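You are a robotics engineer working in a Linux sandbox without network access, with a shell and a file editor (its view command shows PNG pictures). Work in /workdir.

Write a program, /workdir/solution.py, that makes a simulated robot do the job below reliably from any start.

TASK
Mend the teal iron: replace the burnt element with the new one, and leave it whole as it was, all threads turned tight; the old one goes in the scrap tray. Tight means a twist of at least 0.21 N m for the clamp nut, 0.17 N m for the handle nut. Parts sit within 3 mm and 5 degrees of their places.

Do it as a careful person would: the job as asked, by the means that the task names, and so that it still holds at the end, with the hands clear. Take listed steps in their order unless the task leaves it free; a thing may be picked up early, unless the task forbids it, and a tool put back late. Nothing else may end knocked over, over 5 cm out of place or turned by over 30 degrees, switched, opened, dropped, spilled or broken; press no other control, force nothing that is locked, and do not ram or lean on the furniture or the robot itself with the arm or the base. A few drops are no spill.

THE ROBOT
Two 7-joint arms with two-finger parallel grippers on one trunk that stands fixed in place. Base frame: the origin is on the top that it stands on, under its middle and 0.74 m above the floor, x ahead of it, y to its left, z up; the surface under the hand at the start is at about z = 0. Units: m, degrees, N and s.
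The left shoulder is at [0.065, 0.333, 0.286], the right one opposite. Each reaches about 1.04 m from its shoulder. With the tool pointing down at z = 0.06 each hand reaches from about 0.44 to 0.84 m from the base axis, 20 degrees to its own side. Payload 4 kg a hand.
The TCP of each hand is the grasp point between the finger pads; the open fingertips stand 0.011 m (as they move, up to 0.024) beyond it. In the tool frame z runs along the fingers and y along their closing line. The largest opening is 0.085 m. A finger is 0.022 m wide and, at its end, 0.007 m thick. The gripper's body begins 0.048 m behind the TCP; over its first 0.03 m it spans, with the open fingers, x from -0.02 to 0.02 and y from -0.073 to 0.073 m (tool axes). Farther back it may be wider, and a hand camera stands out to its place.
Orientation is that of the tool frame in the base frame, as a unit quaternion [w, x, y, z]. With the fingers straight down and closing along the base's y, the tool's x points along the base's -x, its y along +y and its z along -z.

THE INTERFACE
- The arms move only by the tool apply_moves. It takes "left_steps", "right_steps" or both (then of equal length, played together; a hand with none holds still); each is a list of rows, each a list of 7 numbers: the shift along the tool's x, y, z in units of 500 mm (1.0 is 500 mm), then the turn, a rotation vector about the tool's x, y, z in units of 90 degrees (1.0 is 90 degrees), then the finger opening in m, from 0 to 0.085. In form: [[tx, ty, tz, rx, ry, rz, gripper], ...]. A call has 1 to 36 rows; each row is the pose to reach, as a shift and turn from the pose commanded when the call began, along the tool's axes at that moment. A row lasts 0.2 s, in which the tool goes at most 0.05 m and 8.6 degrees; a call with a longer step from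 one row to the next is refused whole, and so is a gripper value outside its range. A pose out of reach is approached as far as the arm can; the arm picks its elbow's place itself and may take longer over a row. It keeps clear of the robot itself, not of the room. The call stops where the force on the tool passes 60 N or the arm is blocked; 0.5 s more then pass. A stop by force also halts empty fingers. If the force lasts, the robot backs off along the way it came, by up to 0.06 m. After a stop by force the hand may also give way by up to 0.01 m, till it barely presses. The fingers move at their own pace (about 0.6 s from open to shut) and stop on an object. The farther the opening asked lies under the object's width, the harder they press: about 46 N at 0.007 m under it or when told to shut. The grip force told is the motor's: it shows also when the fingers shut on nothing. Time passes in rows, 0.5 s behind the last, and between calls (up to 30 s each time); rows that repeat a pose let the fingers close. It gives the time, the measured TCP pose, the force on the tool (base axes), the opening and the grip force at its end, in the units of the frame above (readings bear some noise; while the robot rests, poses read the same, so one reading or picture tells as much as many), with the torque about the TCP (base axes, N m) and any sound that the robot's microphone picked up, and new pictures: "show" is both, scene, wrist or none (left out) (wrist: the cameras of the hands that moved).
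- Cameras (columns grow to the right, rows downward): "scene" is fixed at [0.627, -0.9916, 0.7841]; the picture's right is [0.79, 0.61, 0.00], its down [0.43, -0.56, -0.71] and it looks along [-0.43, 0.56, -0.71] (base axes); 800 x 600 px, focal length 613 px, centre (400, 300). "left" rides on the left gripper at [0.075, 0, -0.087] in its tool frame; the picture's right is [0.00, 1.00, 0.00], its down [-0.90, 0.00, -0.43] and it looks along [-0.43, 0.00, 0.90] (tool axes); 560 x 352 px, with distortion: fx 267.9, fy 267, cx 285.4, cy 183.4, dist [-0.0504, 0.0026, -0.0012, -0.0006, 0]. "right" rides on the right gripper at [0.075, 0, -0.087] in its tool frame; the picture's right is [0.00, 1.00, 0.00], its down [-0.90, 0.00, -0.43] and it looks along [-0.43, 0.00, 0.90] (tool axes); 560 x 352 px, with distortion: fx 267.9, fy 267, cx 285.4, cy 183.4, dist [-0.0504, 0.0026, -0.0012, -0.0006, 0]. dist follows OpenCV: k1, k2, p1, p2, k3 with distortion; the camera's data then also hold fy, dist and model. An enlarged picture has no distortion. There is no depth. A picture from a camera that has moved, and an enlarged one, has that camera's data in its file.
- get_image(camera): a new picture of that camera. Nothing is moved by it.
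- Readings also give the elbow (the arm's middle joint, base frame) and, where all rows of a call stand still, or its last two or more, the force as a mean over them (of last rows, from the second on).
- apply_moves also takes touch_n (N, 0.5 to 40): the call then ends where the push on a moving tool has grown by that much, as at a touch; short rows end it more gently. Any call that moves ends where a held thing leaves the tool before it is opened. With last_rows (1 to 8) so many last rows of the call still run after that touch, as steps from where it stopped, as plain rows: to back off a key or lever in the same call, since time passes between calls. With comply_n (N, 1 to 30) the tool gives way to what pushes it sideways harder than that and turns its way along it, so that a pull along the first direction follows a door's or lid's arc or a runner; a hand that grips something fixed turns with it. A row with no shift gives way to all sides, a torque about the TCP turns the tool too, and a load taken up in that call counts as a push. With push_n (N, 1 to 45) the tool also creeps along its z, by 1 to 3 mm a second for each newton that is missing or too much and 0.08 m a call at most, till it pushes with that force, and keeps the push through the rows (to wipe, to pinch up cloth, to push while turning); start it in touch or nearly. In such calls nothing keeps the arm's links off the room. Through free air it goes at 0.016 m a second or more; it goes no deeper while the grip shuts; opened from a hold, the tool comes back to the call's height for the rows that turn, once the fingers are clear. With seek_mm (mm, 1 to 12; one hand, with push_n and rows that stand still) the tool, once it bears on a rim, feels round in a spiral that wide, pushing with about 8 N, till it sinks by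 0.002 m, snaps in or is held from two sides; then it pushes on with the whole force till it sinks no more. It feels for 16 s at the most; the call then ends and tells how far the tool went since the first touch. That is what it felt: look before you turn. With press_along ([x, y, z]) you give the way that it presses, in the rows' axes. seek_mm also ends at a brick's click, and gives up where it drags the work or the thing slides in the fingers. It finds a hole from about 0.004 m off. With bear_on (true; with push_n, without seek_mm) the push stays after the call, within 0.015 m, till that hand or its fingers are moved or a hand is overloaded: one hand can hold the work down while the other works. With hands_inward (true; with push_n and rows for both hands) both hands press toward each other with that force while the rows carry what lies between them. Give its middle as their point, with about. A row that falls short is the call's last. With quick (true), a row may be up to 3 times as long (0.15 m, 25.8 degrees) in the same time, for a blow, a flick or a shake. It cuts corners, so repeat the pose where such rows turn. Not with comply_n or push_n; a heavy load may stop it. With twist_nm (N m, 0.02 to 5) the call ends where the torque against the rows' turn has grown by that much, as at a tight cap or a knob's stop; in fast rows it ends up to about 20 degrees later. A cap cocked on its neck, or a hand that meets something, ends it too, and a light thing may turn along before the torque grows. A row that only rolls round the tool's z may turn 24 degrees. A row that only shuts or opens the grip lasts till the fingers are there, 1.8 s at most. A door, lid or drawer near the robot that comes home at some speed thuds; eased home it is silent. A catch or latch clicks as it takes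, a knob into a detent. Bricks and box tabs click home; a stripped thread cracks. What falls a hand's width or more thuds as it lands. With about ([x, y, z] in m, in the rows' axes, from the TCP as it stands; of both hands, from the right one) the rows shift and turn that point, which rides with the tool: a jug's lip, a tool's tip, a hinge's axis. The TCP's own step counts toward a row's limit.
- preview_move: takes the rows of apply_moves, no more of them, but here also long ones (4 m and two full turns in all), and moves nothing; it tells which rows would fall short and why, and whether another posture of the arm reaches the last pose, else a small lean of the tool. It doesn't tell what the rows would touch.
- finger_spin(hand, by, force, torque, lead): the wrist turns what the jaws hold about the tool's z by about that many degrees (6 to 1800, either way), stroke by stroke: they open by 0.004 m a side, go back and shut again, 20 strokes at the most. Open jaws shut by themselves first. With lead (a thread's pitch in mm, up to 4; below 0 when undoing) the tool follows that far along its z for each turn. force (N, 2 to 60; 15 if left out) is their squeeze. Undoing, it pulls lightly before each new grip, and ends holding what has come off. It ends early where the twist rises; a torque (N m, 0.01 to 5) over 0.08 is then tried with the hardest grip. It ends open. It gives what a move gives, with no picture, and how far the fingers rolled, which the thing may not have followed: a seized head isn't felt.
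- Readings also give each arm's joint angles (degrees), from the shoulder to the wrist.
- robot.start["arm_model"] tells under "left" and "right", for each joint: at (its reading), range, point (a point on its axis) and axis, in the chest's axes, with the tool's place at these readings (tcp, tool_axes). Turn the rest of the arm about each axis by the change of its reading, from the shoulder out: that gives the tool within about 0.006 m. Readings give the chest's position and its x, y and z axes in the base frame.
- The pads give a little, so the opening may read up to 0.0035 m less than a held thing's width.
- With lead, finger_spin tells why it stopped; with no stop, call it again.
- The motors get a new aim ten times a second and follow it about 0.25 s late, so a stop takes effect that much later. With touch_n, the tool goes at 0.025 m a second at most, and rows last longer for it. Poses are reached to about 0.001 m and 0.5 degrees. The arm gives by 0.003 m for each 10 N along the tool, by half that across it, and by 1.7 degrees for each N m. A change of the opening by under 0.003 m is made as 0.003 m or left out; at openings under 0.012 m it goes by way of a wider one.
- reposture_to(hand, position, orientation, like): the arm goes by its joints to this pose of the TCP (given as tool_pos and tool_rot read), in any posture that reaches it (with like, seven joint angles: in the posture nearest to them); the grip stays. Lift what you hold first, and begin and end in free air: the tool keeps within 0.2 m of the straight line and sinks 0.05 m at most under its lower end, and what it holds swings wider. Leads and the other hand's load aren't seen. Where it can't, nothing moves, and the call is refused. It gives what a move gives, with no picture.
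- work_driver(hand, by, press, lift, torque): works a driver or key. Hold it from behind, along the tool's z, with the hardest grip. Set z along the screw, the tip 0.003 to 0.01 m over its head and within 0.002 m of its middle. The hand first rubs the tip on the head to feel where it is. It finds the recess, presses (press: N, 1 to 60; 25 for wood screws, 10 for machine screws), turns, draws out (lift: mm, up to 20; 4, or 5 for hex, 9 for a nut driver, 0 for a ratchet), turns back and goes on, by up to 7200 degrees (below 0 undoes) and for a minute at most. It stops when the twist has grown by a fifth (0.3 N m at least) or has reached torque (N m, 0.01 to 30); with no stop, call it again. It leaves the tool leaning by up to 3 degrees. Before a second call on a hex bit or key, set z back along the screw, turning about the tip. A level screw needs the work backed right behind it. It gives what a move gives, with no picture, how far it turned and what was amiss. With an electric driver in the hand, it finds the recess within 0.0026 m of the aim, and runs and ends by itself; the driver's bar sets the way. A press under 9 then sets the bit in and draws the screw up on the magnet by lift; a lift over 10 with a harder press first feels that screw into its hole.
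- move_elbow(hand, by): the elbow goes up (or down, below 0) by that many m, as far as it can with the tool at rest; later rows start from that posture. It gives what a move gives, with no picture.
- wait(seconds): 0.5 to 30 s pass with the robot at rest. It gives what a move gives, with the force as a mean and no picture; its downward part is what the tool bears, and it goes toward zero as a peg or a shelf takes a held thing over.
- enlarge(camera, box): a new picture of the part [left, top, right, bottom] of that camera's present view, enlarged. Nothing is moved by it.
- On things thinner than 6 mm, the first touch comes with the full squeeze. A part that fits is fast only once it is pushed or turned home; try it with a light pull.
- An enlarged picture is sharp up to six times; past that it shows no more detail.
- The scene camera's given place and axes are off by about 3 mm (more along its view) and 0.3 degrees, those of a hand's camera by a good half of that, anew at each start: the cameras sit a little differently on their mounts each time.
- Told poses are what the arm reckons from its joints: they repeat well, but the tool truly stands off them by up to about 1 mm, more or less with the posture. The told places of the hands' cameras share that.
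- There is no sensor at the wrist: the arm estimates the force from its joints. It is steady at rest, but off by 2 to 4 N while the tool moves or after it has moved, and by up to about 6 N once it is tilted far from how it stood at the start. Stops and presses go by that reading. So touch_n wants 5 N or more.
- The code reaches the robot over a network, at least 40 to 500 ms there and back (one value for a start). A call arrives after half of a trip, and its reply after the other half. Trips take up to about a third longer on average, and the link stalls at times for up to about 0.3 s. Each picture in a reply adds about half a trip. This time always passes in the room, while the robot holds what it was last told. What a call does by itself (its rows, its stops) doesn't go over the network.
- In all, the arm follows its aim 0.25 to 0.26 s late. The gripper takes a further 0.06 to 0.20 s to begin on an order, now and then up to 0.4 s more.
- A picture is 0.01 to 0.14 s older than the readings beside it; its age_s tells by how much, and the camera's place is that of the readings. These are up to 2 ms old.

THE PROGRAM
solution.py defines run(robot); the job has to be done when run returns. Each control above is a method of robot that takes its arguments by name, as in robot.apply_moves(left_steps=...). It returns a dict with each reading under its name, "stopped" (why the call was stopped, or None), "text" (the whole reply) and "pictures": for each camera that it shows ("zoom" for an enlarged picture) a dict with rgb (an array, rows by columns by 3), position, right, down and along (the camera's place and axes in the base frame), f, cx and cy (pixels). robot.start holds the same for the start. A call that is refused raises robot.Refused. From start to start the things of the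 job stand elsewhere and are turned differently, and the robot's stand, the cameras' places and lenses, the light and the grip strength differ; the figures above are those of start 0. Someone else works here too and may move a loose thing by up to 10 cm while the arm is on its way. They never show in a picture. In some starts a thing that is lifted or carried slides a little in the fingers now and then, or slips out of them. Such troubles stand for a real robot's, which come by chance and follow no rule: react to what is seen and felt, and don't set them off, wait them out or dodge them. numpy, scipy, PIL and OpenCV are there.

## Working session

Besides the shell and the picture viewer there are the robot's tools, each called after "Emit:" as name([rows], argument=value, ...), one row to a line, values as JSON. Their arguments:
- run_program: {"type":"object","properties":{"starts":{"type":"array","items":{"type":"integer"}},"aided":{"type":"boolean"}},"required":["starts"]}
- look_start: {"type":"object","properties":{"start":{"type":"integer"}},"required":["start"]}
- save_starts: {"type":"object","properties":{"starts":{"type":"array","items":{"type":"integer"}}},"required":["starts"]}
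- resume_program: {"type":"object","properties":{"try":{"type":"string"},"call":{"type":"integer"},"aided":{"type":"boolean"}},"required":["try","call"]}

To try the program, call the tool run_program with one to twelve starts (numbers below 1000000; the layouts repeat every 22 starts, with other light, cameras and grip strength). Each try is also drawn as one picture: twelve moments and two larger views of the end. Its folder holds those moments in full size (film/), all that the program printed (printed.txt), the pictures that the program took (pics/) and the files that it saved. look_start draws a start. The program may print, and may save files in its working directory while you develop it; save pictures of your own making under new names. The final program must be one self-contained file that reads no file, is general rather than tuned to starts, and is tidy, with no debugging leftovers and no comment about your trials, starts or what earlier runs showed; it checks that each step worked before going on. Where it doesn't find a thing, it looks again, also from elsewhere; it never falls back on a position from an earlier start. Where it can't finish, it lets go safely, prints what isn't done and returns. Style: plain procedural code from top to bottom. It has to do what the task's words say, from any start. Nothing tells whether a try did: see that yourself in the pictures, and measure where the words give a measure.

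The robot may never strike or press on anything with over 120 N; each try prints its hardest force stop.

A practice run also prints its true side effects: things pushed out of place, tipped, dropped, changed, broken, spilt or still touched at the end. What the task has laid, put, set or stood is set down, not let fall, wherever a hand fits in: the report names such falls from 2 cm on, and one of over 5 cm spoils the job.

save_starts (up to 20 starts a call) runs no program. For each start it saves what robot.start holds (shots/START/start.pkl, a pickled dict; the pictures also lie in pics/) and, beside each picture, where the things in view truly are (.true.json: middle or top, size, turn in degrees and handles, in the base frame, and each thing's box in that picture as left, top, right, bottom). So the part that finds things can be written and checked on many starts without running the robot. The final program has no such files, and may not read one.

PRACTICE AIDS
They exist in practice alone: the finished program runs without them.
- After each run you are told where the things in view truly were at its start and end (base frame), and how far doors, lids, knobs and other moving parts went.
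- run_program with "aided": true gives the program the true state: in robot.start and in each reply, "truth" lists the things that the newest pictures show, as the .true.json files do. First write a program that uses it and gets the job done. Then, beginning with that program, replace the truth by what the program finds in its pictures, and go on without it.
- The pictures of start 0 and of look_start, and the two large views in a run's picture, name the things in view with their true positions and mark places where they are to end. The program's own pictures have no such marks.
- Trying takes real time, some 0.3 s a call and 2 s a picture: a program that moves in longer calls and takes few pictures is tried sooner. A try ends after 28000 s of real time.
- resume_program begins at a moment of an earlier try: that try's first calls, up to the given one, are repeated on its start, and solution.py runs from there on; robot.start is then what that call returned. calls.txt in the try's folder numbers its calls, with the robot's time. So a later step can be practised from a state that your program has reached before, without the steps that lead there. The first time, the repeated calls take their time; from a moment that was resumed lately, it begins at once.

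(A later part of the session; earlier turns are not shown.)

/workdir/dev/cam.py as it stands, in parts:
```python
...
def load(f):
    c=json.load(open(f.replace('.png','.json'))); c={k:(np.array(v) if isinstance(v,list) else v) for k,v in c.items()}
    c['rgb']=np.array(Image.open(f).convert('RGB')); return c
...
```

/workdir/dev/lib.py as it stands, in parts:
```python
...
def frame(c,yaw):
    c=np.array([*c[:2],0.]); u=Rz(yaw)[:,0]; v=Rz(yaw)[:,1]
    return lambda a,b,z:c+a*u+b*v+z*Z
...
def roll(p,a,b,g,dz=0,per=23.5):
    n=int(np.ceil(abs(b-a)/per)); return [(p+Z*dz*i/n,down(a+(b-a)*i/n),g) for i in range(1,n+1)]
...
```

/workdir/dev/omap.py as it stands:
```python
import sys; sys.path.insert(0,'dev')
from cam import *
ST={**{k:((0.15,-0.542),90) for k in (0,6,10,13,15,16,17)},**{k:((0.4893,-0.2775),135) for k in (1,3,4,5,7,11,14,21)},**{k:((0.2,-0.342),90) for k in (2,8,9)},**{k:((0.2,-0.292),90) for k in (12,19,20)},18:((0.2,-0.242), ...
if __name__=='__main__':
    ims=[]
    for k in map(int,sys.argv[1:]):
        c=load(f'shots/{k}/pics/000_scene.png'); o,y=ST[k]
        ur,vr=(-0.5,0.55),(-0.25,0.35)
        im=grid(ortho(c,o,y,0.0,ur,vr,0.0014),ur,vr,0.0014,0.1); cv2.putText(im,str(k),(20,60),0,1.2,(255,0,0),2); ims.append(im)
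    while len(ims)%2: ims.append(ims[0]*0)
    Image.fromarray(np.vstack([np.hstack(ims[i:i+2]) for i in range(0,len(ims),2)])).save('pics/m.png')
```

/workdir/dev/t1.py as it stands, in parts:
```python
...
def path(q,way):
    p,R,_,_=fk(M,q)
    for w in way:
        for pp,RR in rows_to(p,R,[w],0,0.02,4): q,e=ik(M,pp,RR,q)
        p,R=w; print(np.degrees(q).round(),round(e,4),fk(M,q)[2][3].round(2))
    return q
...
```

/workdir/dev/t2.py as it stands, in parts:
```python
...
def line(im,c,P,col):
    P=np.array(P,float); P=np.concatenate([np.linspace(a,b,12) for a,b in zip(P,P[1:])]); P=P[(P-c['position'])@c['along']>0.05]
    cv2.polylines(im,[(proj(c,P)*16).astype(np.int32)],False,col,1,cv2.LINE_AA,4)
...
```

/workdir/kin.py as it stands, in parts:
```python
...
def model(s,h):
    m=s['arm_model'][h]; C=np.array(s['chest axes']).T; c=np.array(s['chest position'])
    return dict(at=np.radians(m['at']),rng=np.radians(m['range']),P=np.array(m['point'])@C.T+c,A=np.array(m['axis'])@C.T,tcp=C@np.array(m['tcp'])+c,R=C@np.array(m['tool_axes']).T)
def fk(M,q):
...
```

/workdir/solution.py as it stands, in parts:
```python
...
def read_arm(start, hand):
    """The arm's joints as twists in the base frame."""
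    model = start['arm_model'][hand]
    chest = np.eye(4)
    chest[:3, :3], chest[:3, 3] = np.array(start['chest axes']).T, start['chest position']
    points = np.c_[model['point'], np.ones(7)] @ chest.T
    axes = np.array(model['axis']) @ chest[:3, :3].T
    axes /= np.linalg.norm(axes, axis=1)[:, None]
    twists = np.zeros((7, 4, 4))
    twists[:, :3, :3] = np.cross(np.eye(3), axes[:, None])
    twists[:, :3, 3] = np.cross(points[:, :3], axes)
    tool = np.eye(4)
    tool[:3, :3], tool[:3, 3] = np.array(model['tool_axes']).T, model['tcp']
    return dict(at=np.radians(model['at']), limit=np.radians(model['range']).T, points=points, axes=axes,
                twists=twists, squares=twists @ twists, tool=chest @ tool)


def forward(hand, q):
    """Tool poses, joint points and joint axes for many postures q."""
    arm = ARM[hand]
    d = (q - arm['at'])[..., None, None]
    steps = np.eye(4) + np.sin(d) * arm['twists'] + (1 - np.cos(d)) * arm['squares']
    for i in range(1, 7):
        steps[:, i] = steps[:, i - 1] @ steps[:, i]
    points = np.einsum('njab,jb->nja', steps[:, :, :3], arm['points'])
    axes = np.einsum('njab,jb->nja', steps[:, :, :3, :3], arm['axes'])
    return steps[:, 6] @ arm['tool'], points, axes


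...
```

View /workdir/pics/m.png

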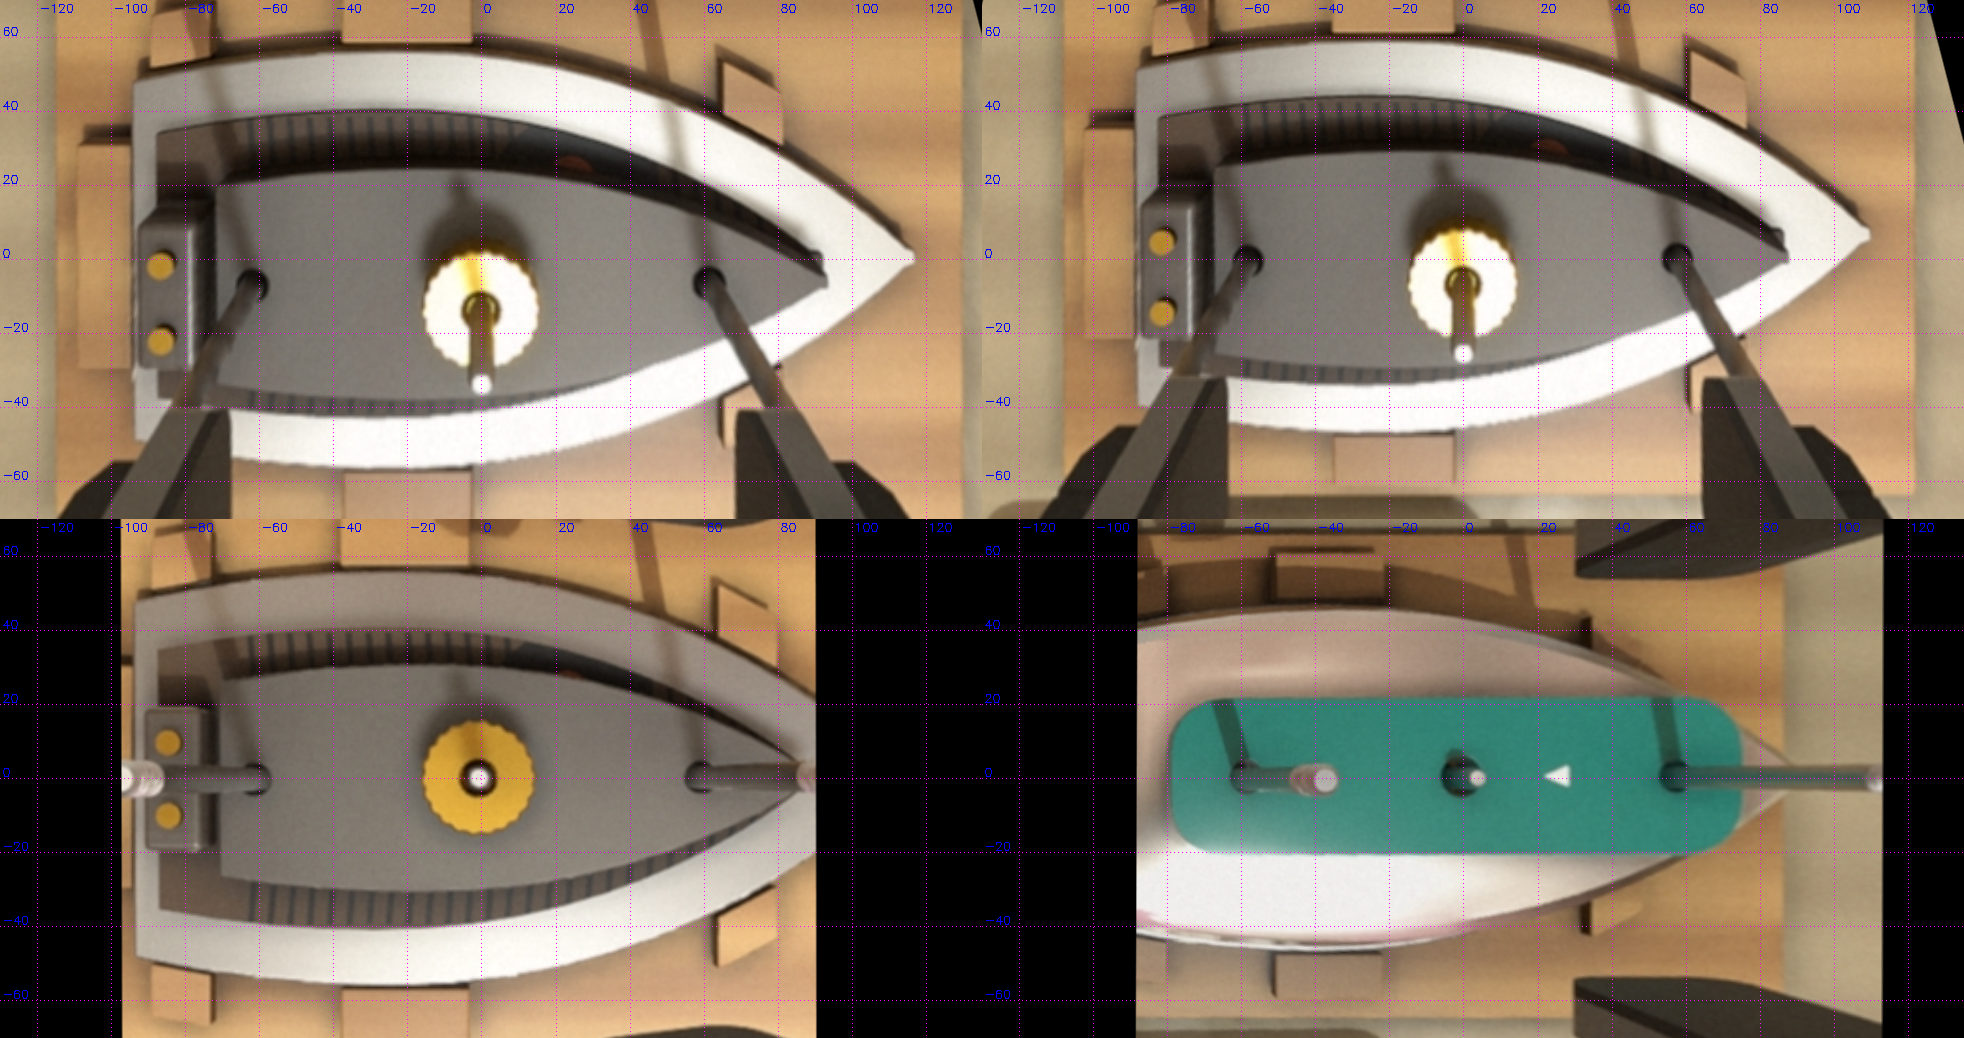

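```bash
cd /workdir; df -h . | tail -1; cat > src/a_kin.py <<'E'
"""Mend the teal iron: take it apart, swap the element, and put it together again.

Lengths are in m and angles in degrees, but for joint angles (radians). A pose is a 4 x 4 matrix or, where it
is to be interpolated, the six numbers x, y, z, yaw, pitch, roll. A part's own frame has its origin in the
middle of its bottom face, x toward the iron's tip and z up.
"""
import itertools

import cv2
import numpy as np
from scipy.spatial import cKDTree
from scipy.spatial.transform import Rotation

HANDS = ('left', 'right')
OTHER = {'left': 'right', 'right': 'left'}
WRIST = 0.3095      # from the wrist joint to the TCP
WIDE = 0.085        # the largest opening

NOW = {}            # the robot and its latest readings
ARM = {}            # for each hand: its model, what it was last told and what it holds
PLACE = {}          # where each thing is
FITTED = set()      # the parts that are on the iron
SPOT = {}           # the spot on the bench that is kept for each part
RANDOM = np.random.default_rng(0)


class Trouble(Exception):
    """A step did not work."""


class Dropped(Trouble):
    """A part has left the fingers."""


# ---------------------------------------------------------------- poses and kinematics

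def matrices(poses):
    poses = np.asarray(poses, float)
    flat = poses.reshape(-1, 6)
    T = np.tile(np.eye(4), (len(flat), 1, 1))
    T[:, :3, :3] = Rotation.from_euler('ZYX', flat[:, 3:], degrees=True).as_matrix()
    T[:, :3, 3] = flat[:, :3]
    return T.reshape(poses.shape[:-1] + (4, 4))


def pose(x=0., y=0., z=0., yaw=0., pitch=0., roll=0.):
    return matrices([x, y, z, yaw, pitch, roll])


def numbers(T, near=(0, 0, 0, 0, 0, 180)):
    """The six numbers of a pose, with the angles as close as they go to those of near."""
    angles = np.degrees([np.arctan2(T[1, 0], T[0, 0]), -np.arcsin(np.clip(T[2, 0], -1, 1)),
                         np.arctan2(T[2, 1], T[2, 2])])
    return np.r_[T[:3, 3], near[3:] + wrapped(angles - near[3:])]


def wrapped(degrees):
    return (degrees + 180) % 360 - 180


def moved(T, points):
    return points @ np.swapaxes(T[..., :3, :3], -1, -2) + T[..., None, :3, 3]


def raised(six, by):
    return six + [0, 0, by, 0, 0, 0]


def read_arm(start, hand):
    """The arm's joints as twists in the base frame."""
    model = start['arm_model'][hand]
    chest, tool = np.eye(4), np.eye(4)
    chest[:3, :3], chest[:3, 3] = np.array(start['chest axes']).T, start['chest position']
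    tool[:3, :3], tool[:3, 3] = np.array(model['tool_axes']).T, model['tcp']
    points = np.c_[model['point'], np.ones(7)] @ chest.T
    axes = np.array(model['axis']) @ chest[:3, :3].T
    axes /= np.linalg.norm(axes, axis=1)[:, None]
    twists = np.zeros((7, 4, 4))
    twists[:, :3, :3] = np.cross(np.eye(3), axes[:, None])
    twists[:, :3, 3] = np.cross(points[:, :3], axes)
    return dict(at=np.radians(model['at']), limits=np.radians(model['range']).T, points=points, axes=axes,
                twists=twists, tool=chest @ tool, shoulder=points[1, :3], side=1 if hand == 'right' else -1)


def forward(hand, q):
    """Tool poses, joint points and joint axes for many postures q."""
    arm = ARM[hand]
    change = (q - arm['at'])[..., None, None]
    links = np.eye(4) + np.sin(change) * arm['twists'] + (1 - np.cos(change)) * (arm['twists'] @ arm['twists'])
    for i in range(1, 7):
        links[:, i] = links[:, i - 1] @ links[:, i]
    points = np.einsum('njab,jb->nja', links[:, :, :3], arm['points'])
    axes = np.einsum('njab,jb->nja', links[:, :, :3, :3], arm['axes'])
    return links[:, 6] @ arm['tool'], points, axes


def inverse(hand, goals, q, rounds, fixed=()):
    """The postures that reach the goals from q with the least joint motion, as the robot's do, and their misses."""
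    for _ in range(rounds):
        T, points, axes = forward(hand, q)
        turn = np.cross(T[:, :3, :3], goals[:, :3, :3], axis=1).sum(2) / 2
        miss = np.c_[goals[:, :3, 3] - T[:, :3, 3], 0.3 * turn]
        J = np.concatenate([np.cross(axes, T[:, None, :3, 3] - points), 0.3 * axes], 2)
        J[:, list(fixed)] = 0
        step = (J @ np.linalg.solve(J.transpose(0, 2, 1) @ J + 1e-5 * np.eye(6), miss[..., None]))[..., 0]
        q = q + step / np.maximum(1, np.abs(step).max(1) / 0.5)[:, None]
    return q, np.linalg.norm(miss, axis=1) + np.linalg.norm(T[:, :3, :3] - goals[:, :3, :3], axis=(1, 2)) / 10


def within_limits(hand, q):
    """Whether the postures keep off the joints' ends, with the elbow well bent."""
    low, high = ARM[hand]['limits'] + np.radians([[3, 3, 3, 10, 3, 3, 4], [-3, -3, -3, -0.7, -3, -3, -4]])
    return ((q > low) & (q < high)).all(-1)


def within_reach(hand, T):
    span = np.linalg.norm(T[..., :3, 3] - WRIST * T[..., :3, 2] - ARM[hand]['shoulder'], axis=-1)
    return (span > 0.24) & (span < 0.733)


def postures(hand, goals, swings):
    """For each goal and each swing of the upper arm, the posture with the elbow above the wrist."""
    arm = ARM[hand]
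    swing = np.tile(np.radians(swings), len(goals))
    goals = np.repeat(goals, len(swings), axis=0)
    away = goals[:, :3, 3] - WRIST * goals[:, :3, 2] - arm['shoulder']
    bearing = np.arctan2(away[:, 1], away[:, 0])
    q = np.zeros((len(goals), 7)) + [0, 0.5, 0, 1.6, 0, 1.0, 0]
    q[:, 0], q[:, 2] = arm['side'] * bearing + 0.7 * swing, swing
    q[:, 6] = arm['side'] * (np.arctan2(goals[:, 0, 1], -goals[:, 1, 1]) - bearing)
    q = inverse(hand, goals, q, 14, fixed=[2])[0]
    return (q + np.pi) % (2 * np.pi) - np.pi

E
cat > src/b_model.py <<'E'

# ---------------------------------------------------------------- the things and their shapes

def boat(rear, tip, half):
    """The outline that the soleplate, hood, element and pressure plate share."""
    t = np.linspace(0, 1, 41)
    side = half * np.where(t < 0.35, 1 - 0.14 * (1 - t / 0.35) ** 2, 1 - 0.98 * (np.abs(t - 0.35) / 0.65) ** 2.1)
    u = rear + (tip - rear) * t
    return np.r_[np.c_[u, -side], np.c_[u, side][::-1]]


def slab(rear, front, half, corner=0., v=0.):
    """A rectangle with rounded corners."""
    a = np.radians(np.linspace(0, 90, 10) + np.arange(0, 360, 90)[:, None]).ravel()
    u = np.repeat([front - corner, rear + corner, rear + corner, front - corner], 10)
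    return np.c_[u + corner * np.cos(a), v + np.repeat([1, 1, -1, -1], 10) * (half - corner) + corner * np.sin(a)]


def disc(radius, u=0., v=0.):
    return slab(u - radius, u + radius, radius, radius, v)


STUD = 0.057        # the studs stand this far before and behind the spindle
STUD_TOP = 0.132
SPINDLE_TOP = 0.072

# Each thing as upright prisms: outline, bottom, top.
NUT = [(disc(0.0125), 0, 0.014)]
ELEMENT = [(boat(-0.0855, 0.0895, 0.0405), 0, 0.003), (slab(-0.085, -0.069, 0.018, 0.002), 0.003, 0.021)]
SOLIDS = {
    'rear nut': NUT, 'front nut': NUT, 'burnt element': ELEMENT, 'new element': ELEMENT,
    'handle': [(slab(-0.074, 0.074, 0.0145, 0.0125), 0.04, 0.058),
               (disc(0.0135, -STUD), 0, 0.04), (disc(0.0135, STUD), 0, 0.04)],
    'knob': [(disc(0.018), 0, 0.014)],
    'hood': [(boat(-0.092, 0.114, 0.0545), 0, 0.034), (slab(-0.0785, 0.0755, 0.021, 0.014), 0.034, 0.046),
             (slab(-0.106, -0.092, 0.012), 0.017, 0.022)],
    'clamp nut': [(disc(0.014), 0, 0.013)],
    'plate': [(boat(-0.0665, 0.0865, 0.029), 0, 0.011)],
    'sole': [(boat(-0.0935, 0.1155, 0.056), 0.008, 0.016), (disc(0.003), 0.016, SPINDLE_TOP),
             (disc(0.003, -STUD), 0.016, STUD_TOP), (disc(0.003, STUD), 0.016, STUD_TOP)],
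    'jig': [(slab(-0.125, 0.13, 0.08), 0, 0.008), (boat(-0.109, 0.115, 0.071), 0.008, 0.016)],
    'tray': [(slab(-0.1075, 0.1075, 0.0575, 0.012), 0, 0.022)],
}
TRAY_FLOOR = 0.004
LEAFLET = np.array([[-0.21, -0.0965, 0], [0.21, -0.0965, 0], [0.21, 0.06, 0.265], [-0.21, 0.06, 0.265]])

# Each part's place on the iron, in the order in which they come off.
SEAT = {'rear nut': pose(-STUD, z=0.12), 'front nut': pose(STUD, z=0.12), 'handle': pose(z=0.062),
        'knob': pose(z=0.062), 'hood': pose(z=0.016), 'clamp nut': pose(z=0.03), 'plate': pose(z=0.019),
        'burnt element': pose(z=0.016), 'new element': pose(z=0.016)}
ROUND = ('rear nut', 'front nut', 'clamp nut', 'knob')
PITCH = {'rear nut': 0.001, 'front nut': 0.001, 'clamp nut': 0.00125}

# How each part is gripped: where along it, how high the fingertips end, its width there, and the opening.
GRIP = {'rear nut': (0, 0.0025, 0.025, 0.038), 'front nut': (0, 0.0025, 0.025, 0.038),
        'handle': (0, 0.036, 0.029, 0.05), 'knob': (0, 0.002, 0.036, 0.05), 'hood': (0, 0.0365, 0.042, 0.06),
        'clamp nut': (0, 0.004, 0.028, 0.04), 'plate': (-0.012, 0.003, 0.058, 0.072),
        'burnt element': (-0.077, 0.0045, 0.036, 0.05), 'new element': (-0.077, 0.0045, 0.036, 0.05)}

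# The bench, from the jig that is fixed to it: its front edge, and as boxes (from, to, front, back, height)
# the wall and the neighbours' work.
BENCH_EDGE = -0.18
KEEP_OFF = [(-0.8, 1.0, 0.5, 0.5, 0.9), (0.34, 0.6, 0.02, 0.08, 0.08), (0.41, 0.8, -0.14, 0.2, 0.04),
            (0.45, 0.9, 0.24, 0.45, 0.26), (-0.8, -0.38, -0.14, 0.16, 0.05), (-0.8, -0.5, -0.14, 0.16, 0.14),
            (-0.8, -0.38, 0.22, 0.45, 0.26)]


def spaced(outline, step):
    """Points at even steps round an outline, and its direction there."""
    loop = np.r_[outline, outline[:1]]
    way = np.r_[0, np.cumsum(np.linalg.norm(np.diff(loop, axis=0), axis=1) + 1e-9)]
    count = max(8, int(way[-1] / step))
    at = (np.arange(count) + 0.5) * way[-1] / count
    before, after = (np.c_[np.interp(at + d, way, loop[:, 0]), np.interp(at + d, way, loop[:, 1])]
                     for d in (-2e-4, 2e-4))
    return (before + after) / 2, (after - before) / np.linalg.norm(after - before, axis=1)[:, None]


def filling(outline, step, inset=0.):
    """A grid of points inside an outline."""
    low, high = outline.min(0), outline.max(0)
    axes = [np.linspace(a, b, int((b - a) / step) + 3)[1:-1] for a, b in zip(low, high)]
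    contour = (outline * 1000).astype(np.float32)
    return np.array([p for p in itertools.product(*axes)
                     if cv2.pointPolygonTest(contour, (p[0] * 1000, p[1] * 1000), True) >= inset * 1000]).reshape(-1, 2)


def at_height(points, z):
    return np.c_[points, np.full(len(points), z)]


def skin(solids, step=0.008):
    """Points on the walls and tops of prisms."""
    points = []
    for outline, bottom, top in solids:
        rim = spaced(outline, step)[0]
        points += [at_height(rim, z) for z in np.linspace(top, bottom, int((top - bottom) / step) + 2)]
        points.append(at_height(filling(outline, step), top))
    return np.concatenate(points)


SKIN = {name: skin(solids) for name, solids in SOLIDS.items()}
SKIN['tray'] = np.concatenate([at_height(spaced(SOLIDS['tray'][0][0], 0.006)[0], z) for z in (0.008, 0.015, 0.022)])
SKIN['leaflet'] = np.linspace(np.linspace(*LEAFLET[:2], 29), np.linspace(*LEAFLET[:1:-1], 29), 21).reshape(-1, 3)
SKIN['bench'] = np.concatenate([skin([(slab(a, b, (d - c) / 2, v=(c + d) / 2), 0, h)], 0.03 + h / 30)
                                for a, b, c, d, h in KEEP_OFF])
TRUNK = np.r_[skin([(slab(-0.1, 0.1, 0.06, 0.05), 0, 0.11)], 0.02), skin([(slab(-0.07, 0.025, 0.025), 0.11, 0.9)], 0.03)]


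def finger_end(opening):
    """How far the fingertips stand beyond the TCP."""
    return np.sqrt(0.05715 ** 2 - (opening / 2 - 0.0049) ** 2) - 0.0325


def hand_boxes(opening):
    """The hand as boxes in the tool frame: the fingers first, then the body and the camera."""
    y, end, knuckle = opening / 2, finger_end(opening), 0.063 + 0.13 * opening
    finger = np.array([[[-0.011, y, end - 0.02], [0.011, y + 0.0075, end]],
                       [[-0.011, y, end - 0.04], [0.011, y + 0.02, end - 0.02]],
                       [[-0.019, y - 0.005, -0.048], [0.019, y + 0.032, end - 0.04]]])
    body = [[[-0.02, -knuckle, -0.095], [0.02, knuckle, -0.048]], [[-0.037, -0.03, -0.14], [0.037, 0.03, -0.097]],
            [[-0.054, -0.017, -0.116], [-0.033, 0.017, -0.08]], [[0.063, -0.017, -0.111], [0.096, 0.017, -0.079]],
            [[0.03, -0.012, -0.125], [0.07, 0.012, -0.1]], [[0.03, -0.047, -0.16], [0.075, 0.047, -0.137]]]
    return np.sort(np.r_[finger, finger * [1, -1, 1], body], axis=1)


def corners(boxes):
    return np.array([list(itertools.product(*box.T)) for box in boxes])


def gripping(name, spin, lean):
    """The tool's pose in a part's frame: the jaws close level, and the hand leans about their line."""
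    along, tip, width, _ = GRIP[name]
    sine = np.sin(np.radians(lean))
    return (pose(along, 0, tip + 0.011 * abs(sine), spin) @ pose(0.007 * sine, pitch=-lean, roll=180)
            @ pose(z=-finger_end(width)))

E
cat > src/c_plan.py <<'E'

# ---------------------------------------------------------------- planning

def joints(hand):
    return np.radians(NOW[hand + '_joint angles'])


def arm_balls(hand, q):
    """The arm from the upper arm to the gripper as balls: their middles for many postures, and their radii."""
    T, points, _ = forward(hand, q)
    shoulder, elbow, wrist = points[:, 1], points[:, 3], points[:, 5]
    middles = np.r_[np.linspace(shoulder, elbow, 9)[3:], np.linspace(elbow, wrist, 8)[1:],
                    np.linspace(wrist, T[:, :3, 3] - 0.135 * T[:, :3, 2], 6)[1:]]
    return middles.transpose(1, 0, 2), np.r_[[0.055] * 5, 0.068, [0.05] * 6, 0.058, [0.045] * 5]


def column(hand):
    return np.linspace(ARM[hand]['points'][0, :3] * [1, 1, 0], ARM[hand]['shoulder'], 15)


def obstacles(hand, but=(), other=None):
    """What a hand has to keep off, as points with a radius each; the other arm in that posture, or at rest."""
    far = OTHER[hand]
    q = ARM[far]['rest'] if other is None else other
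    middles, radii = arm_balls(far, q[None])
    boxes = hand_boxes(ARM[far]['opening'])
    gripper = np.r_[corners(boxes).reshape(-1, 3), boxes.mean(1)]
    groups = [(middles[0], radii + 0.022), (moved(forward(far, q[None])[0][0], gripper), 0.014),
              (column(far), 0.07), (column(hand), 0.07), (TRUNK, 0.015)]
    for name, T in PLACE.items():
        if name not in but:
            margin = 0.001 if name in FITTED or name in ('sole', 'jig') else 0.02 if name == 'bench' else 0.006
            groups.append((moved(T, SKIN[name]), 0.012 if name == 'leaflet' else margin))
    return (np.concatenate([points for points, _ in groups]).astype(np.float32),
            np.concatenate([np.broadcast_to(radius, len(points)) for points, radius in groups]).astype(np.float32))


def boxes_clear(T, boxes, cloud):
    """For each pose T, whether the boxes that ride on it keep off the bench top and the obstacles."""
    low, high = boxes[:, 0], boxes[:, 1]
    middle, half = (low.min(0) + high.max(0)) / 2, (high.max(0) - low.min(0)) / 2
    points, radii = cloud
    clear = T[:, 2, 3] + np.minimum(T[:, None, 2, :3] * low, T[:, None, 2, :3] * high).sum(2).min(1) > 0.001
    centres = moved(T, middle[None])[:, 0].astype(np.float32)
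    reach = np.linalg.norm(half) + radii
    near = (points ** 2).sum(1) - 2 * centres @ points.T + (centres ** 2).sum(1)[:, None] < reach ** 2
    for k in np.flatnonzero(clear):
        local, radius = (points[near[k]] - T[k, :3, 3]) @ T[k, :3, :3], radii[near[k]]
        close = (np.abs(local - middle) < half + radius[:, None]).all(1)
        outside = np.maximum(np.maximum(low - local[close, None], local[close, None] - high), 0)
        clear[k] = ((outside ** 2).sum(2).min(1) > radius[close] ** 2).all()
    return clear


def arm_clear(hand, q, cloud):
    middles, sizes = arm_balls(hand, q)
    points, radii = cloud
    high = points[:, 2] + radii > (middles[..., 2] - sizes).min()
    gaps = np.linalg.norm(middles[:, :, None].astype(np.float32) - points[high], axis=-1) - radii[high]
    return (gaps > sizes[:, None]).all() and (middles[..., 2] > sizes).all()


def divided(paths, step=0.02, turn=12):
    """Paths of key poses, all cut into the same short steps."""
    pieces = [paths[:, :1]]
    for a, b in zip(paths.transpose(1, 0, 2), paths.transpose(1, 0, 2)[1:]):
        count = max(np.linalg.norm((b - a)[:, :3], axis=1).max() / step, np.abs(b - a)[:, 3:].max() / turn)
        pieces.append(np.linspace(a, b, int(count) + 2, axis=1)[:, 1:])
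    return np.concatenate(pieces, 1)


def first_clear(hand, paths, opening, cloud, start=None, also=None):
    """The number of the first path that the arm can follow without touching, and the posture to begin it in."""
    paths = np.asarray(paths, float)
    if not len(paths):
        return None
    boxes = hand_boxes(opening)
    swings = (0, -25, 25, -50, 50) if start is None else (0,)
    hopeful = np.flatnonzero(within_reach(hand, matrices(paths)).all(1))[:1200]
    for batch in np.array_split(hopeful, [8, 40] + list(range(120, 1200, 120))):
        if not len(batch):
            break
        T = matrices(divided(paths[batch]))
        q = postures(hand, T[:, 0], swings) if start is None else np.tile(start, (len(T), 1))
        sound, track = np.ones(len(q), bool), []
        for goals in np.repeat(T, len(swings), axis=0).transpose(1, 0, 2, 3):
            q, miss = inverse(hand, goals, q, 2)
            sound &= (miss < 0.004) & within_limits(hand, q)
            track.append(q)
        tracks = np.stack(track, 1).reshape(len(T), len(swings), -1, 7)
        for number, poses, ways, fine in zip(batch, T, tracks, sound.reshape(len(T), -1)):
            if fine.any() and (also is None or also(number)) and boxes_clear(poses, boxes, cloud).all():
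                for way in sorted(ways[fine], key=lambda way: np.abs(way[:, 2]).max()):
                    if arm_clear(hand, way[::2], cloud):
                        return number, way[0]
    return None


def joint_line_clear(hand, a, b, cloud):
    """Whether the arm can go straight in its joints from a to b."""
    q = np.linspace(a, b, int(np.abs(b - a).max() / 0.06) + 3)[1:]
    T, points, _ = forward(hand, q)
    upper_arm = np.linspace(points[:, 1], points[:, 3], 6, axis=1)
    return (np.linalg.norm(upper_arm - moved(T, np.array([[0, 0, -0.05]])), axis=2).min() > 0.17
            and boxes_clear(T, hand_boxes(ARM[hand]['opening']), (cloud[0], cloud[1] + 0.008)).all()
            and arm_clear(hand, q[::2], cloud))


def plan_travel(hand, goal, cloud):
    """Postures that lead through free air to the goal."""
    start = joints(hand)
    if joint_line_clear(hand, start, goal, cloud):
        return [goal]
    for spread in np.linspace(0.05, 0.6, 240):
        lifts = RANDOM.normal(0, spread, (2, 7)) * [0.7, 0.4, 0.7, 0.4, 0.7, 0.5, 0.7] - [0, spread, 0, spread / 2, 0, 0, 0]
        way = np.r_[[start], np.linspace(start, goal, 2) + lifts, [goal]]
        if within_limits(hand, way[1:3]).all() and all(joint_line_clear(hand, a, b, cloud) for a, b in zip(way, way[1:])):
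            return way[1:]
    raise Trouble('no free way for the %s arm' % hand)


def rest_posture(hand):
    """A posture with the hand high up and swung away from the iron."""
    arm = ARM[hand]
    bearings = np.radians([-80, -60, -40, -20, 0, 20, 40])
    q = np.zeros((len(bearings), 7)) + np.radians([0, 0, 0, 85, 0, 95, 0])
    q[:, 0] = arm['side'] * bearings
    tools = forward(hand, q)[0][:, :3, 3]
    local = moved(np.linalg.inv(PLACE['jig']), tools)
    return q[np.argmax(np.minimum(np.hypot(0.8 * local[:, 0], local[:, 1]), 0.6) - 5 * np.maximum(local[:, 1] - 0.22, 0))]


def by_reach(point):
    """The hands, with the one first that reaches a point best."""
    return sorted(HANDS, key=lambda hand: abs(np.linalg.norm((point - ARM[hand]['shoulder'])[:2]) - 0.47))


def grips(name):
    """The ways to grip a part, each with a cost."""
    if name in ROUND:
        ways = itertools.product(range(0, 360, 30), (0, 6, -6, 14, -14, 24, -24))
    elif 'element' in name:
        ways = [(spin, way * lean) for spin, way in ((0, 1), (180, -1)) for lean in (12, 18, 24, 30, 37, 44, 52)]
    else:
        ways = itertools.product((0, 180), (0, 5, -5, 12, -12, 20, -20, 30, -30))
    return [(abs(lean) / 8 + (lean < 0) * 0.3, gripping(name, spin, lean)) for spin, lean in ways]


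def over_iron(name, T):
    return name in SEAT and np.linalg.norm((T - PLACE['sole'] @ SEAT[name])[:2, 3]) < 0.008 and T[2, 3] > 0.01


def carry_paths(name, holds, start, goals):
    """Paths that take a part up, across and down, the cheapest first: seven key poses, the grip and the goal."""
    top = SPINDLE_TOP if name in ('knob', 'clamp nut') else STUD_TOP
    found = []
    for rank, goal in enumerate(goals):
        lowest = max(top + 0.014 if over_iron(name, T) else T[2, 3] + 0.035 for T in (start, goal))
        across = np.cross([0, 0, 1], goal[:3, 3] - start[:3, 3])
        across = np.r_[across / (np.linalg.norm(across) + 1e-6), 0, 0, 0]
        for cost, hold in holds:
            a = numbers(start @ hold)
            for spin in (0, 45, -45, 90, -90, 150, -150) if name in PITCH else (0,):
                turned = pose(yaw=numbers(start)[3] - numbers(goal)[3] + spin) if name in PITCH else np.eye(4)
                near = numbers(goal @ turned @ hold, a)
                for b in (near, near - [0, 0, 0, np.copysign(360, near[3] - a[3]), 0, 0]):
                    for extra, bulge in itertools.product((0, 0.06, 0.12), (0, 0.1, -0.1)):
                        if abs(b[3] - a[3]) > 275:
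                            continue
                        up, over = raised(a, lowest + extra - start[2, 3]), raised(b, lowest + extra - goal[2, 3])
                        keys = [raised(a, max(0.06, 0.17 - a[2])), a, up, (up + over) / 2 + bulge * across, over, b,
                                raised(b, max(0.06, 0.17 - b[2]))]
                        found.append((cost + 0.2 * rank + abs(b[3] - a[3]) / 70 + 30 * extra + 15 * abs(bulge),
                                      keys, hold, goal @ turned))
    return [entry[1:] for entry in sorted(found, key=lambda entry: entry[0])]


def plan_carry(hand, name, goals, other=None, hold=None):
    """A clear way to bring a part to one of the goals; given a hold, from where the hand has it now."""
    cloud, opening = obstacles(hand, [name], other), GRIP[name][3]
    start = PLACE[name] if hold is None else matrices(ARM[hand]['told']) @ np.linalg.inv(hold)
    holds = [(0, hold)]
    if hold is None:
        holds = [(cost + abs(wrapped(numbers(start @ hold)[3] - ARM[hand]['told'][3])) / 150, hold)
                 for cost, hold in grips(name)]
        for end in [start] + (goals if len(goals) == 1 and name not in PITCH else []):
            T = np.reshape([end @ hold for _, hold in holds], (-1, 4, 4))
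            holds = list(itertools.compress(holds, within_reach(hand, T) & boxes_clear(T, hand_boxes(opening), cloud)))
    options = carry_paths(name, holds, start, goals)
    body = np.array([[[*outline.min(0), bottom], [*outline.max(0), top]] for outline, bottom, top in SOLIDS[name]])

    def part_clear(number):
        keys, grip, _ = options[number]
        T = matrices(divided(np.array([keys[2:5]]))[0]) @ np.linalg.inv(grip)
        on_bench = moved(np.linalg.inv(PLACE['jig']), T[:, :3, 3])[:, 1].min() > BENCH_EDGE - 0.02
        return on_bench and boxes_clear(T, body + [[-0.004], [0.004]], cloud).all()

    paths = [keys if hold is None else keys[1:] for keys, _, _ in options]
    found = first_clear(hand, paths, opening, cloud, None if hold is None else joints(hand), part_clear)
    return found and dict(zip(('keys', 'hold', 'goal'), options[found[0]]), hand=hand, posture=found[1])


def free_spots(name, yaws):
    """Free places on the bench for a part, the best first."""
    taken = [moved(T, SKIN[other]) for other, T in [*PLACE.items(), *SPOT.items()] if other != name]
    taken += [moved(PLACE['tray'], at_height(filling(SOLIDS['tray'][0][0], 0.015), 0)), TRUNK]
    taken += [at_height(filling(disc(0.07, *column(hand)[0, :2]), 0.015), 0) for hand in HANDS]
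    taken.append(moved(PLACE['leaflet'], at_height(filling(slab(-0.21, 0.21, 0.2, v=0.11), 0.02), 0)))
    tree = cKDTree(np.concatenate(taken)[:, :2])
    along, _, _, opening = GRIP[name]
    room = np.concatenate([spaced(outline, 0.012)[0] for outline, _, _ in SOLIDS[name]]
                          + [disc(opening / 2 + 0.004)[::4] if name in ROUND else slab(along - 0.011, along + 0.011, opening / 2)[::10]])
    grid = np.array([(u, v, 0, yaw, 0, 0) for u in np.arange(-0.34, 0.34, 0.01)
                     for v in np.arange(BENCH_EDGE + 0.03, 0.4, 0.01) for yaw in yaws])
    local = matrices(grid)
    outlines = moved(PLACE['jig'] @ local, at_height(room, 0))[..., :2]
    gap = tree.query(outlines, distance_upper_bound=0.04)[0].min(1)
    edge = moved(local, at_height(room, 0))[..., 1].min(1) - BENCH_EDGE
    in_line = (np.abs(grid[:, 1]) < 0.07) & (grid[:, 0] < 0)
    cost = np.hypot(grid[:, 0], grid[:, 1]) - 4 * np.minimum(gap, 0.03) - 2 * np.minimum(edge, 0.06) + 0.2 * in_line
    order = [k for k in np.argsort(cost) if gap[k] > 0.009 and edge[k] > -0.012]
    return PLACE['jig'] @ local[order]


def plan_parking(name, other=None, hands=None):
    """A way to a free spot for a part: to the one kept for it, if that is still free."""
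    spots = free_spots(name, (0,) if name in PITCH else (0, 45, -45, 90, -90, 135, -135, 180))
    cost = np.arange(len(spots)) / len(spots) + np.abs(wrapped(np.degrees(np.arctan2(spots[:, 1, 0], spots[:, 0, 0])) - numbers(PLACE[name])[3])) / 400
    if name in SPOT:
        cost -= 2 * (np.abs(spots - SPOT[name]).max((1, 2)) < 0.005)
    spots = spots[np.argsort(cost)]
    for hand in hands or by_reach(PLACE[name][:3, 3]):
        holds = np.array([hold for _, hold in grips(name) if within_reach(hand, PLACE[name] @ hold)]).reshape(-1, 4, 4)
        easy = within_reach(hand, spots[:, None] @ holds[:14 if name in ROUND else None]).any(1)
        left = spots[easy]
        for _ in range(12):
            if len(left):
                route = plan_carry(hand, name, [left[0]], other)
                if route:
                    return route
                left = left[np.abs(left - left[0]).max((1, 2)) > 0.035]
    raise Trouble('no spot to lay the %s' % name)


def keep_spots():
    """Share out the bench before anything is laid on it, the largest part first."""
    for name in ('hood', 'plate', 'handle', 'knob', 'clamp nut', 'front nut', 'rear nut'):
        above = {other: PLACE.pop(other) for other in list(SEAT)[:list(SEAT).index(name)]}
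        SPOT[name] = plan_parking(name)['goal']
        PLACE.update(above)


def plan_strokes(name, way):
    """The longest clear stroke for turning a nut that way (1 undoes): the hand, its key poses and its posture."""
    nut, opening = pose(*PLACE[name][:3, 3]), GRIP[name][3]
    best = None
    for handicap, hand in enumerate(by_reach(nut[:3, 3])):
        cloud, options = obstacles(hand, [name]), []
        for lean in (0, 4, -4, 9, -9, 15, -15, 24, -24):
            spins = numbers(PLACE['sole'])[3] + way * np.arange(0, 360, 10)
            T = np.array([nut @ gripping(name, spin, lean) for spin in spins])
            free = within_reach(hand, T) & boxes_clear(T, hand_boxes(opening), cloud)
            for first, count in itertools.product(range(36), (24, 18, 12, 10, 8, 6)):
                if free[(first + np.arange(count + 1)) % 36].all():
                    angles = spins[first] + way * np.linspace(0, 10 * count, 13)
                    keys = [numbers(nut @ gripping(name, a, lean), (0, 0, 0, a, 0, 180)) for a in angles]
                    options.append((handicap * 0.3 + 10 / count + abs(lean) / 30, [raised(keys[0], max(0.06, 0.17 - keys[0][2]))] + keys))
        options = sorted((option for option in options if not best or option[0] < best[0]), key=lambda option: option[0])
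        found = first_clear(hand, [keys for _, keys in options], opening, cloud)
        if found:
            best = options[found[0]][0], hand, np.array(options[found[0]][1]), found[1]
    if not best:
        raise Trouble('no room to turn the %s' % name)
    return best[1:]


def plan_hold_down(route):
    """A way for the other hand to press on the hood's plinth while that route takes the knob."""
    hand = OTHER[route['hand']]
    at_knob = inverse(route['hand'], matrices([route['keys'][1]]), route['posture'][None], 10)[0][0]
    cloud = obstacles(hand, ['hood'], at_knob)
    options = []
    for u, yaw, lean in itertools.product((0.04, -0.04), range(0, 360, 15), (40, -40, 48, 56, 32, -32)):
        tip = PLACE['hood'] @ pose(u, 0, SOLIDS['hood'][1][2], yaw) @ pose(pitch=-lean, roll=180)
        touch = numbers(tip @ pose(0.011 * np.sign(lean), 0, -finger_end(0)))
        options.append([raised(touch, 0.1), raised(touch, 0.002)])
    while True:
        found = first_clear(hand, options, 0, cloud)
        if not found:
            return
        keys = options[found[0]]
        yield keys, found[1], inverse(hand, matrices([keys[1]]), found[1][None], 10)[0][0]
        options = options[found[0] + 1:]


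def plan_view(point, distance, hands=None):
    """A hand, a pose and a posture from which its camera looks down at a point."""
    for hand in hands or by_reach(point):
        options = []
        for yaw, slant in itertools.product(range(0, 360, 30), (15, 0, 30, 42)):
            camera = pose(*point, yaw, slant, 180) @ pose(z=-distance)
            six = numbers(camera @ pose(pitch=25.5) @ pose(-0.075, 0, 0.087))
            options.append((abs(slant - 12) / 20 + abs(wrapped(yaw - ARM[hand]['told'][3])) / 120, [six]))
        options = [keys for _, keys in sorted(options, key=lambda option: option[0])]
        points, radii = obstacles(hand)
        found = first_clear(hand, options, WIDE, (points, radii + 0.015))
        if found:
            return hand, options[found[0]][0], found[1]
    return None

E
cat > dev/offline.py <<'E'
import sys,time,json,pickle
sys.path.insert(0,'/workdir/dev')
from omap import ST
for f in ('a_kin','b_model','c_plan'): exec(compile(open(f'/workdir/src/{f}.py').read(),f,'exec'))
np.set_printoptions(precision=3,suppress=True,linewidth=200)
def setup(k):
    s=pickle.load(open(f'/workdir/shots/{k}/start.pkl','rb')); NOW.clear(); NOW.update(s); PLACE.clear(); SPOT.clear(); FITTED.clear()
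    T={}
    for c in ('scene','left','right'):
        for t in json.load(open(f'/workdir/shots/{k}/pics/000_{c}.true.json'))['things']:
            if t['name']=='leaflet' and t['name'] in T and np.linalg.norm(np.array(t['centre'][:2])-ST[k][0])>np.linalg.norm(np.array(T['leaflet']['centre'][:2])-ST[k][0]): continue
            T[t['name']]=t
    PLACE['jig']=PLACE['sole']=PLACE['bench']=pose(*ST[k][0],0,ST[k][1])
    for n in list(SEAT)[:-1]: PLACE[n]=PLACE['sole']@SEAT[n]; FITTED.add(n)
    t=T['new element']; PLACE['new element']=pose(*t['centre'][:2],0,t['yaw'])@pose(-0.002)
    t=T['scrap tray']; PLACE['tray']=pose(*t.get('top',t.get('centre'))[:2],0,t['yaw']+90)
    t=T.get('leaflet'); 
    if t is None or np.linalg.norm(np.array(t['centre'][:2])-ST[k][0])>0.45: PLACE['leaflet']=PLACE['jig']@pose(0,0.29); print('   (no leaflet truth)')
    else: PLACE['leaflet']=pose(*t['centre'][:2],0,t['yaw'])
    for h in HANDS:
        ARM[h]=read_arm(s,h); ARM[h]['opening']=WIDE; ARM[h]['told']=numbers(forward(h,joints(h)[None])[0][0]); ARM[h]['rest']=rest_posture(h)
def loc(T): 
    n=numbers(np.linalg.inv(PLACE['jig'])@T); return f'({n[0]:.2f},{n[1]:.2f},{n[3]:.0f})'
def goto(h,q,other=None):
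    if other is None:
        o=OTHER[h]
        if np.abs(joints(o)-ARM[o]['rest']).max()>0.01:
            w=plan_travel(o,ARM[o]['rest'],obstacles(o,(),joints(h))); NOW[o+'_joint angles']=np.degrees(ARM[o]['rest']); ARM[o]['told']=numbers(forward(o,joints(o)[None])[0][0])
    w=plan_travel(h,q,obstacles(h,(),joints(OTHER[h]))); NOW[h+'_joint angles']=np.degrees(q); return len(w)
def follow(h,keys):
    q=joints(h)[None]
    for T in matrices(divided(np.array([keys]))[0]): q=inverse(h,T[None],q,3)[0]
    NOW[h+'_joint angles']=np.degrees(q[0]); ARM[h]['told']=np.array(keys[-1])
def do(name,r,other=None):
    n=goto(r['hand'],r['posture'],other); follow(r['hand'],r['keys']); PLACE[name]=r['goal']; ARM[r['hand']]['opening']=GRIP[name][3]
    (FITTED.add if over_iron(name,r['goal']) else FITTED.discard)(name)
    k=np.array(r['keys']); out.append(f"{name[:7]}:{r['hand'][0]}{'*'*(n-1)} l{-k[1,4]:.0f} t{k[5,3]-k[1,3]:.0f} z{(matrices(k[2])@np.linalg.inv(r['hold']))[2,3]:.2f}{'b' if np.abs(k[3]-(k[2]+k[4])/2).max()>0.01 else ''}"+('' if name in FITTED else loc(r['goal'])))
def strokes(name,way):
    h,keys,q=plan_strokes(name,way); n=goto(h,q); follow(h,np.r_[keys,keys[::-1]]); out.append(f"[{name[:5]} {h[0]}{'*'*(n-1)} l{-keys[1,4]:.0f} s{abs(keys[-1,3]-keys[1,3]):.0f}]")
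def anyhand(name,goals):
    for h in by_reach(PLACE[name][:3,3]):
        r=plan_carry(h,name,goals)
        if r: return r
if __name__=='__main__':
  for k in map(int,sys.argv[1:]):
    setup(k); out=[]; t0=time.time()
    try:
        keep_spots(); out.append(f'spots {time.time()-t0:.0f}s')
        for name in list(SEAT)[:7]:
            if name in PITCH: strokes(name,1); PLACE[name]=PLACE[name]@pose(z=0.007)
            r=plan_parking(name)
            if name=='knob':
                h=OTHER[r['hand']]; ARM[h]['opening']=0
                for keys,q,qd in plan_hold_down(r):
                    r2=plan_carry(r['hand'],name,[r['goal']],qd)
                    if r2: break
                else: raise Trouble('no hold down')
                goto(h,q); follow(h,keys); out.append(f'<hold {h[0]} {loc(matrices(keys[1]))} l{-keys[1][4]:.0f}>'); do(name,r2,qd); follow(h,keys[::-1])
            else: do(name,r)
        for name,goals in (('burnt element',[PLACE['tray']@pose(z=TRAY_FLOOR,yaw=y)@pose(-0.002) for y in (0,180)]),('new element',[PLACE['sole']@SEAT['new element']])):
            r=anyhand(name,goals)
            if not r: out.append(f'NO DIRECT {name} {loc(PLACE[name])}'); PLACE[name]=goals[0]; FITTED.discard(name) if 'burnt' in name else FITTED.add(name)
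            else: do(name,r)
        for name in list(SEAT)[6::-1]:
            r=anyhand(name,[PLACE['sole']@SEAT[name]@pose(z=0.007*(name in PITCH))])
            if not r: raise Trouble('no way back '+name)
            do(name,r)
            if name in PITCH: strokes(name,-1); PLACE[name]=PLACE['sole']@SEAT[name]
    except Trouble as e: out.append('FAILED '+str(e))
    print(k,ST[k],f'{time.time()-t0:.0f}s',' '.join(out),flush=True)
E
(timeout 500 python3 dev/offline.py 4 0 > /tmp/o1 2>&1 &  timeout 500 python3 dev/offline.py 2 18 12 > /tmp/o2 2>&1; wait); cat /tmp/o1 /tmp/o2
```

```text
/dev/vda        252G  1.9G   80G   3% /
4 ((0.4893, -0.2775), 135) 24s spots 8s [rear  r l-0 s240] rear nu:r l-0 t0 z0.15(-0.16,-0.09,0) [front r l-0 s240] front n:r** l-0 t0 z0.15(0.17,-0.10,0) handle:r l-0 t0 z0.15(0.00,-0.13,0) FAILED no hold down
0 ((0.15, -0.542), 90) 15s spots 7s [rear  r l-0 s240] rear nu:r l-24 t-45 z0.15(0.17,-0.02,-45) [front r** l-0 s240] front n:r l6 t0 z0.15(0.11,-0.12,0) handle:r l-0 t0 z0.15(-0.19,0.14,0) FAILED no hold down
   (no leaflet truth)
2 ((0.2, -0.342), 90) 2s FAILED no spot to lay the hood
   (no leaflet truth)
18 ((0.2, -0.242), 90) 14s FAILED no spot to lay the hood
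   (no leaflet truth)
12 ((0.2, -0.292), 90) 5s FAILED no spot to lay the hood
```

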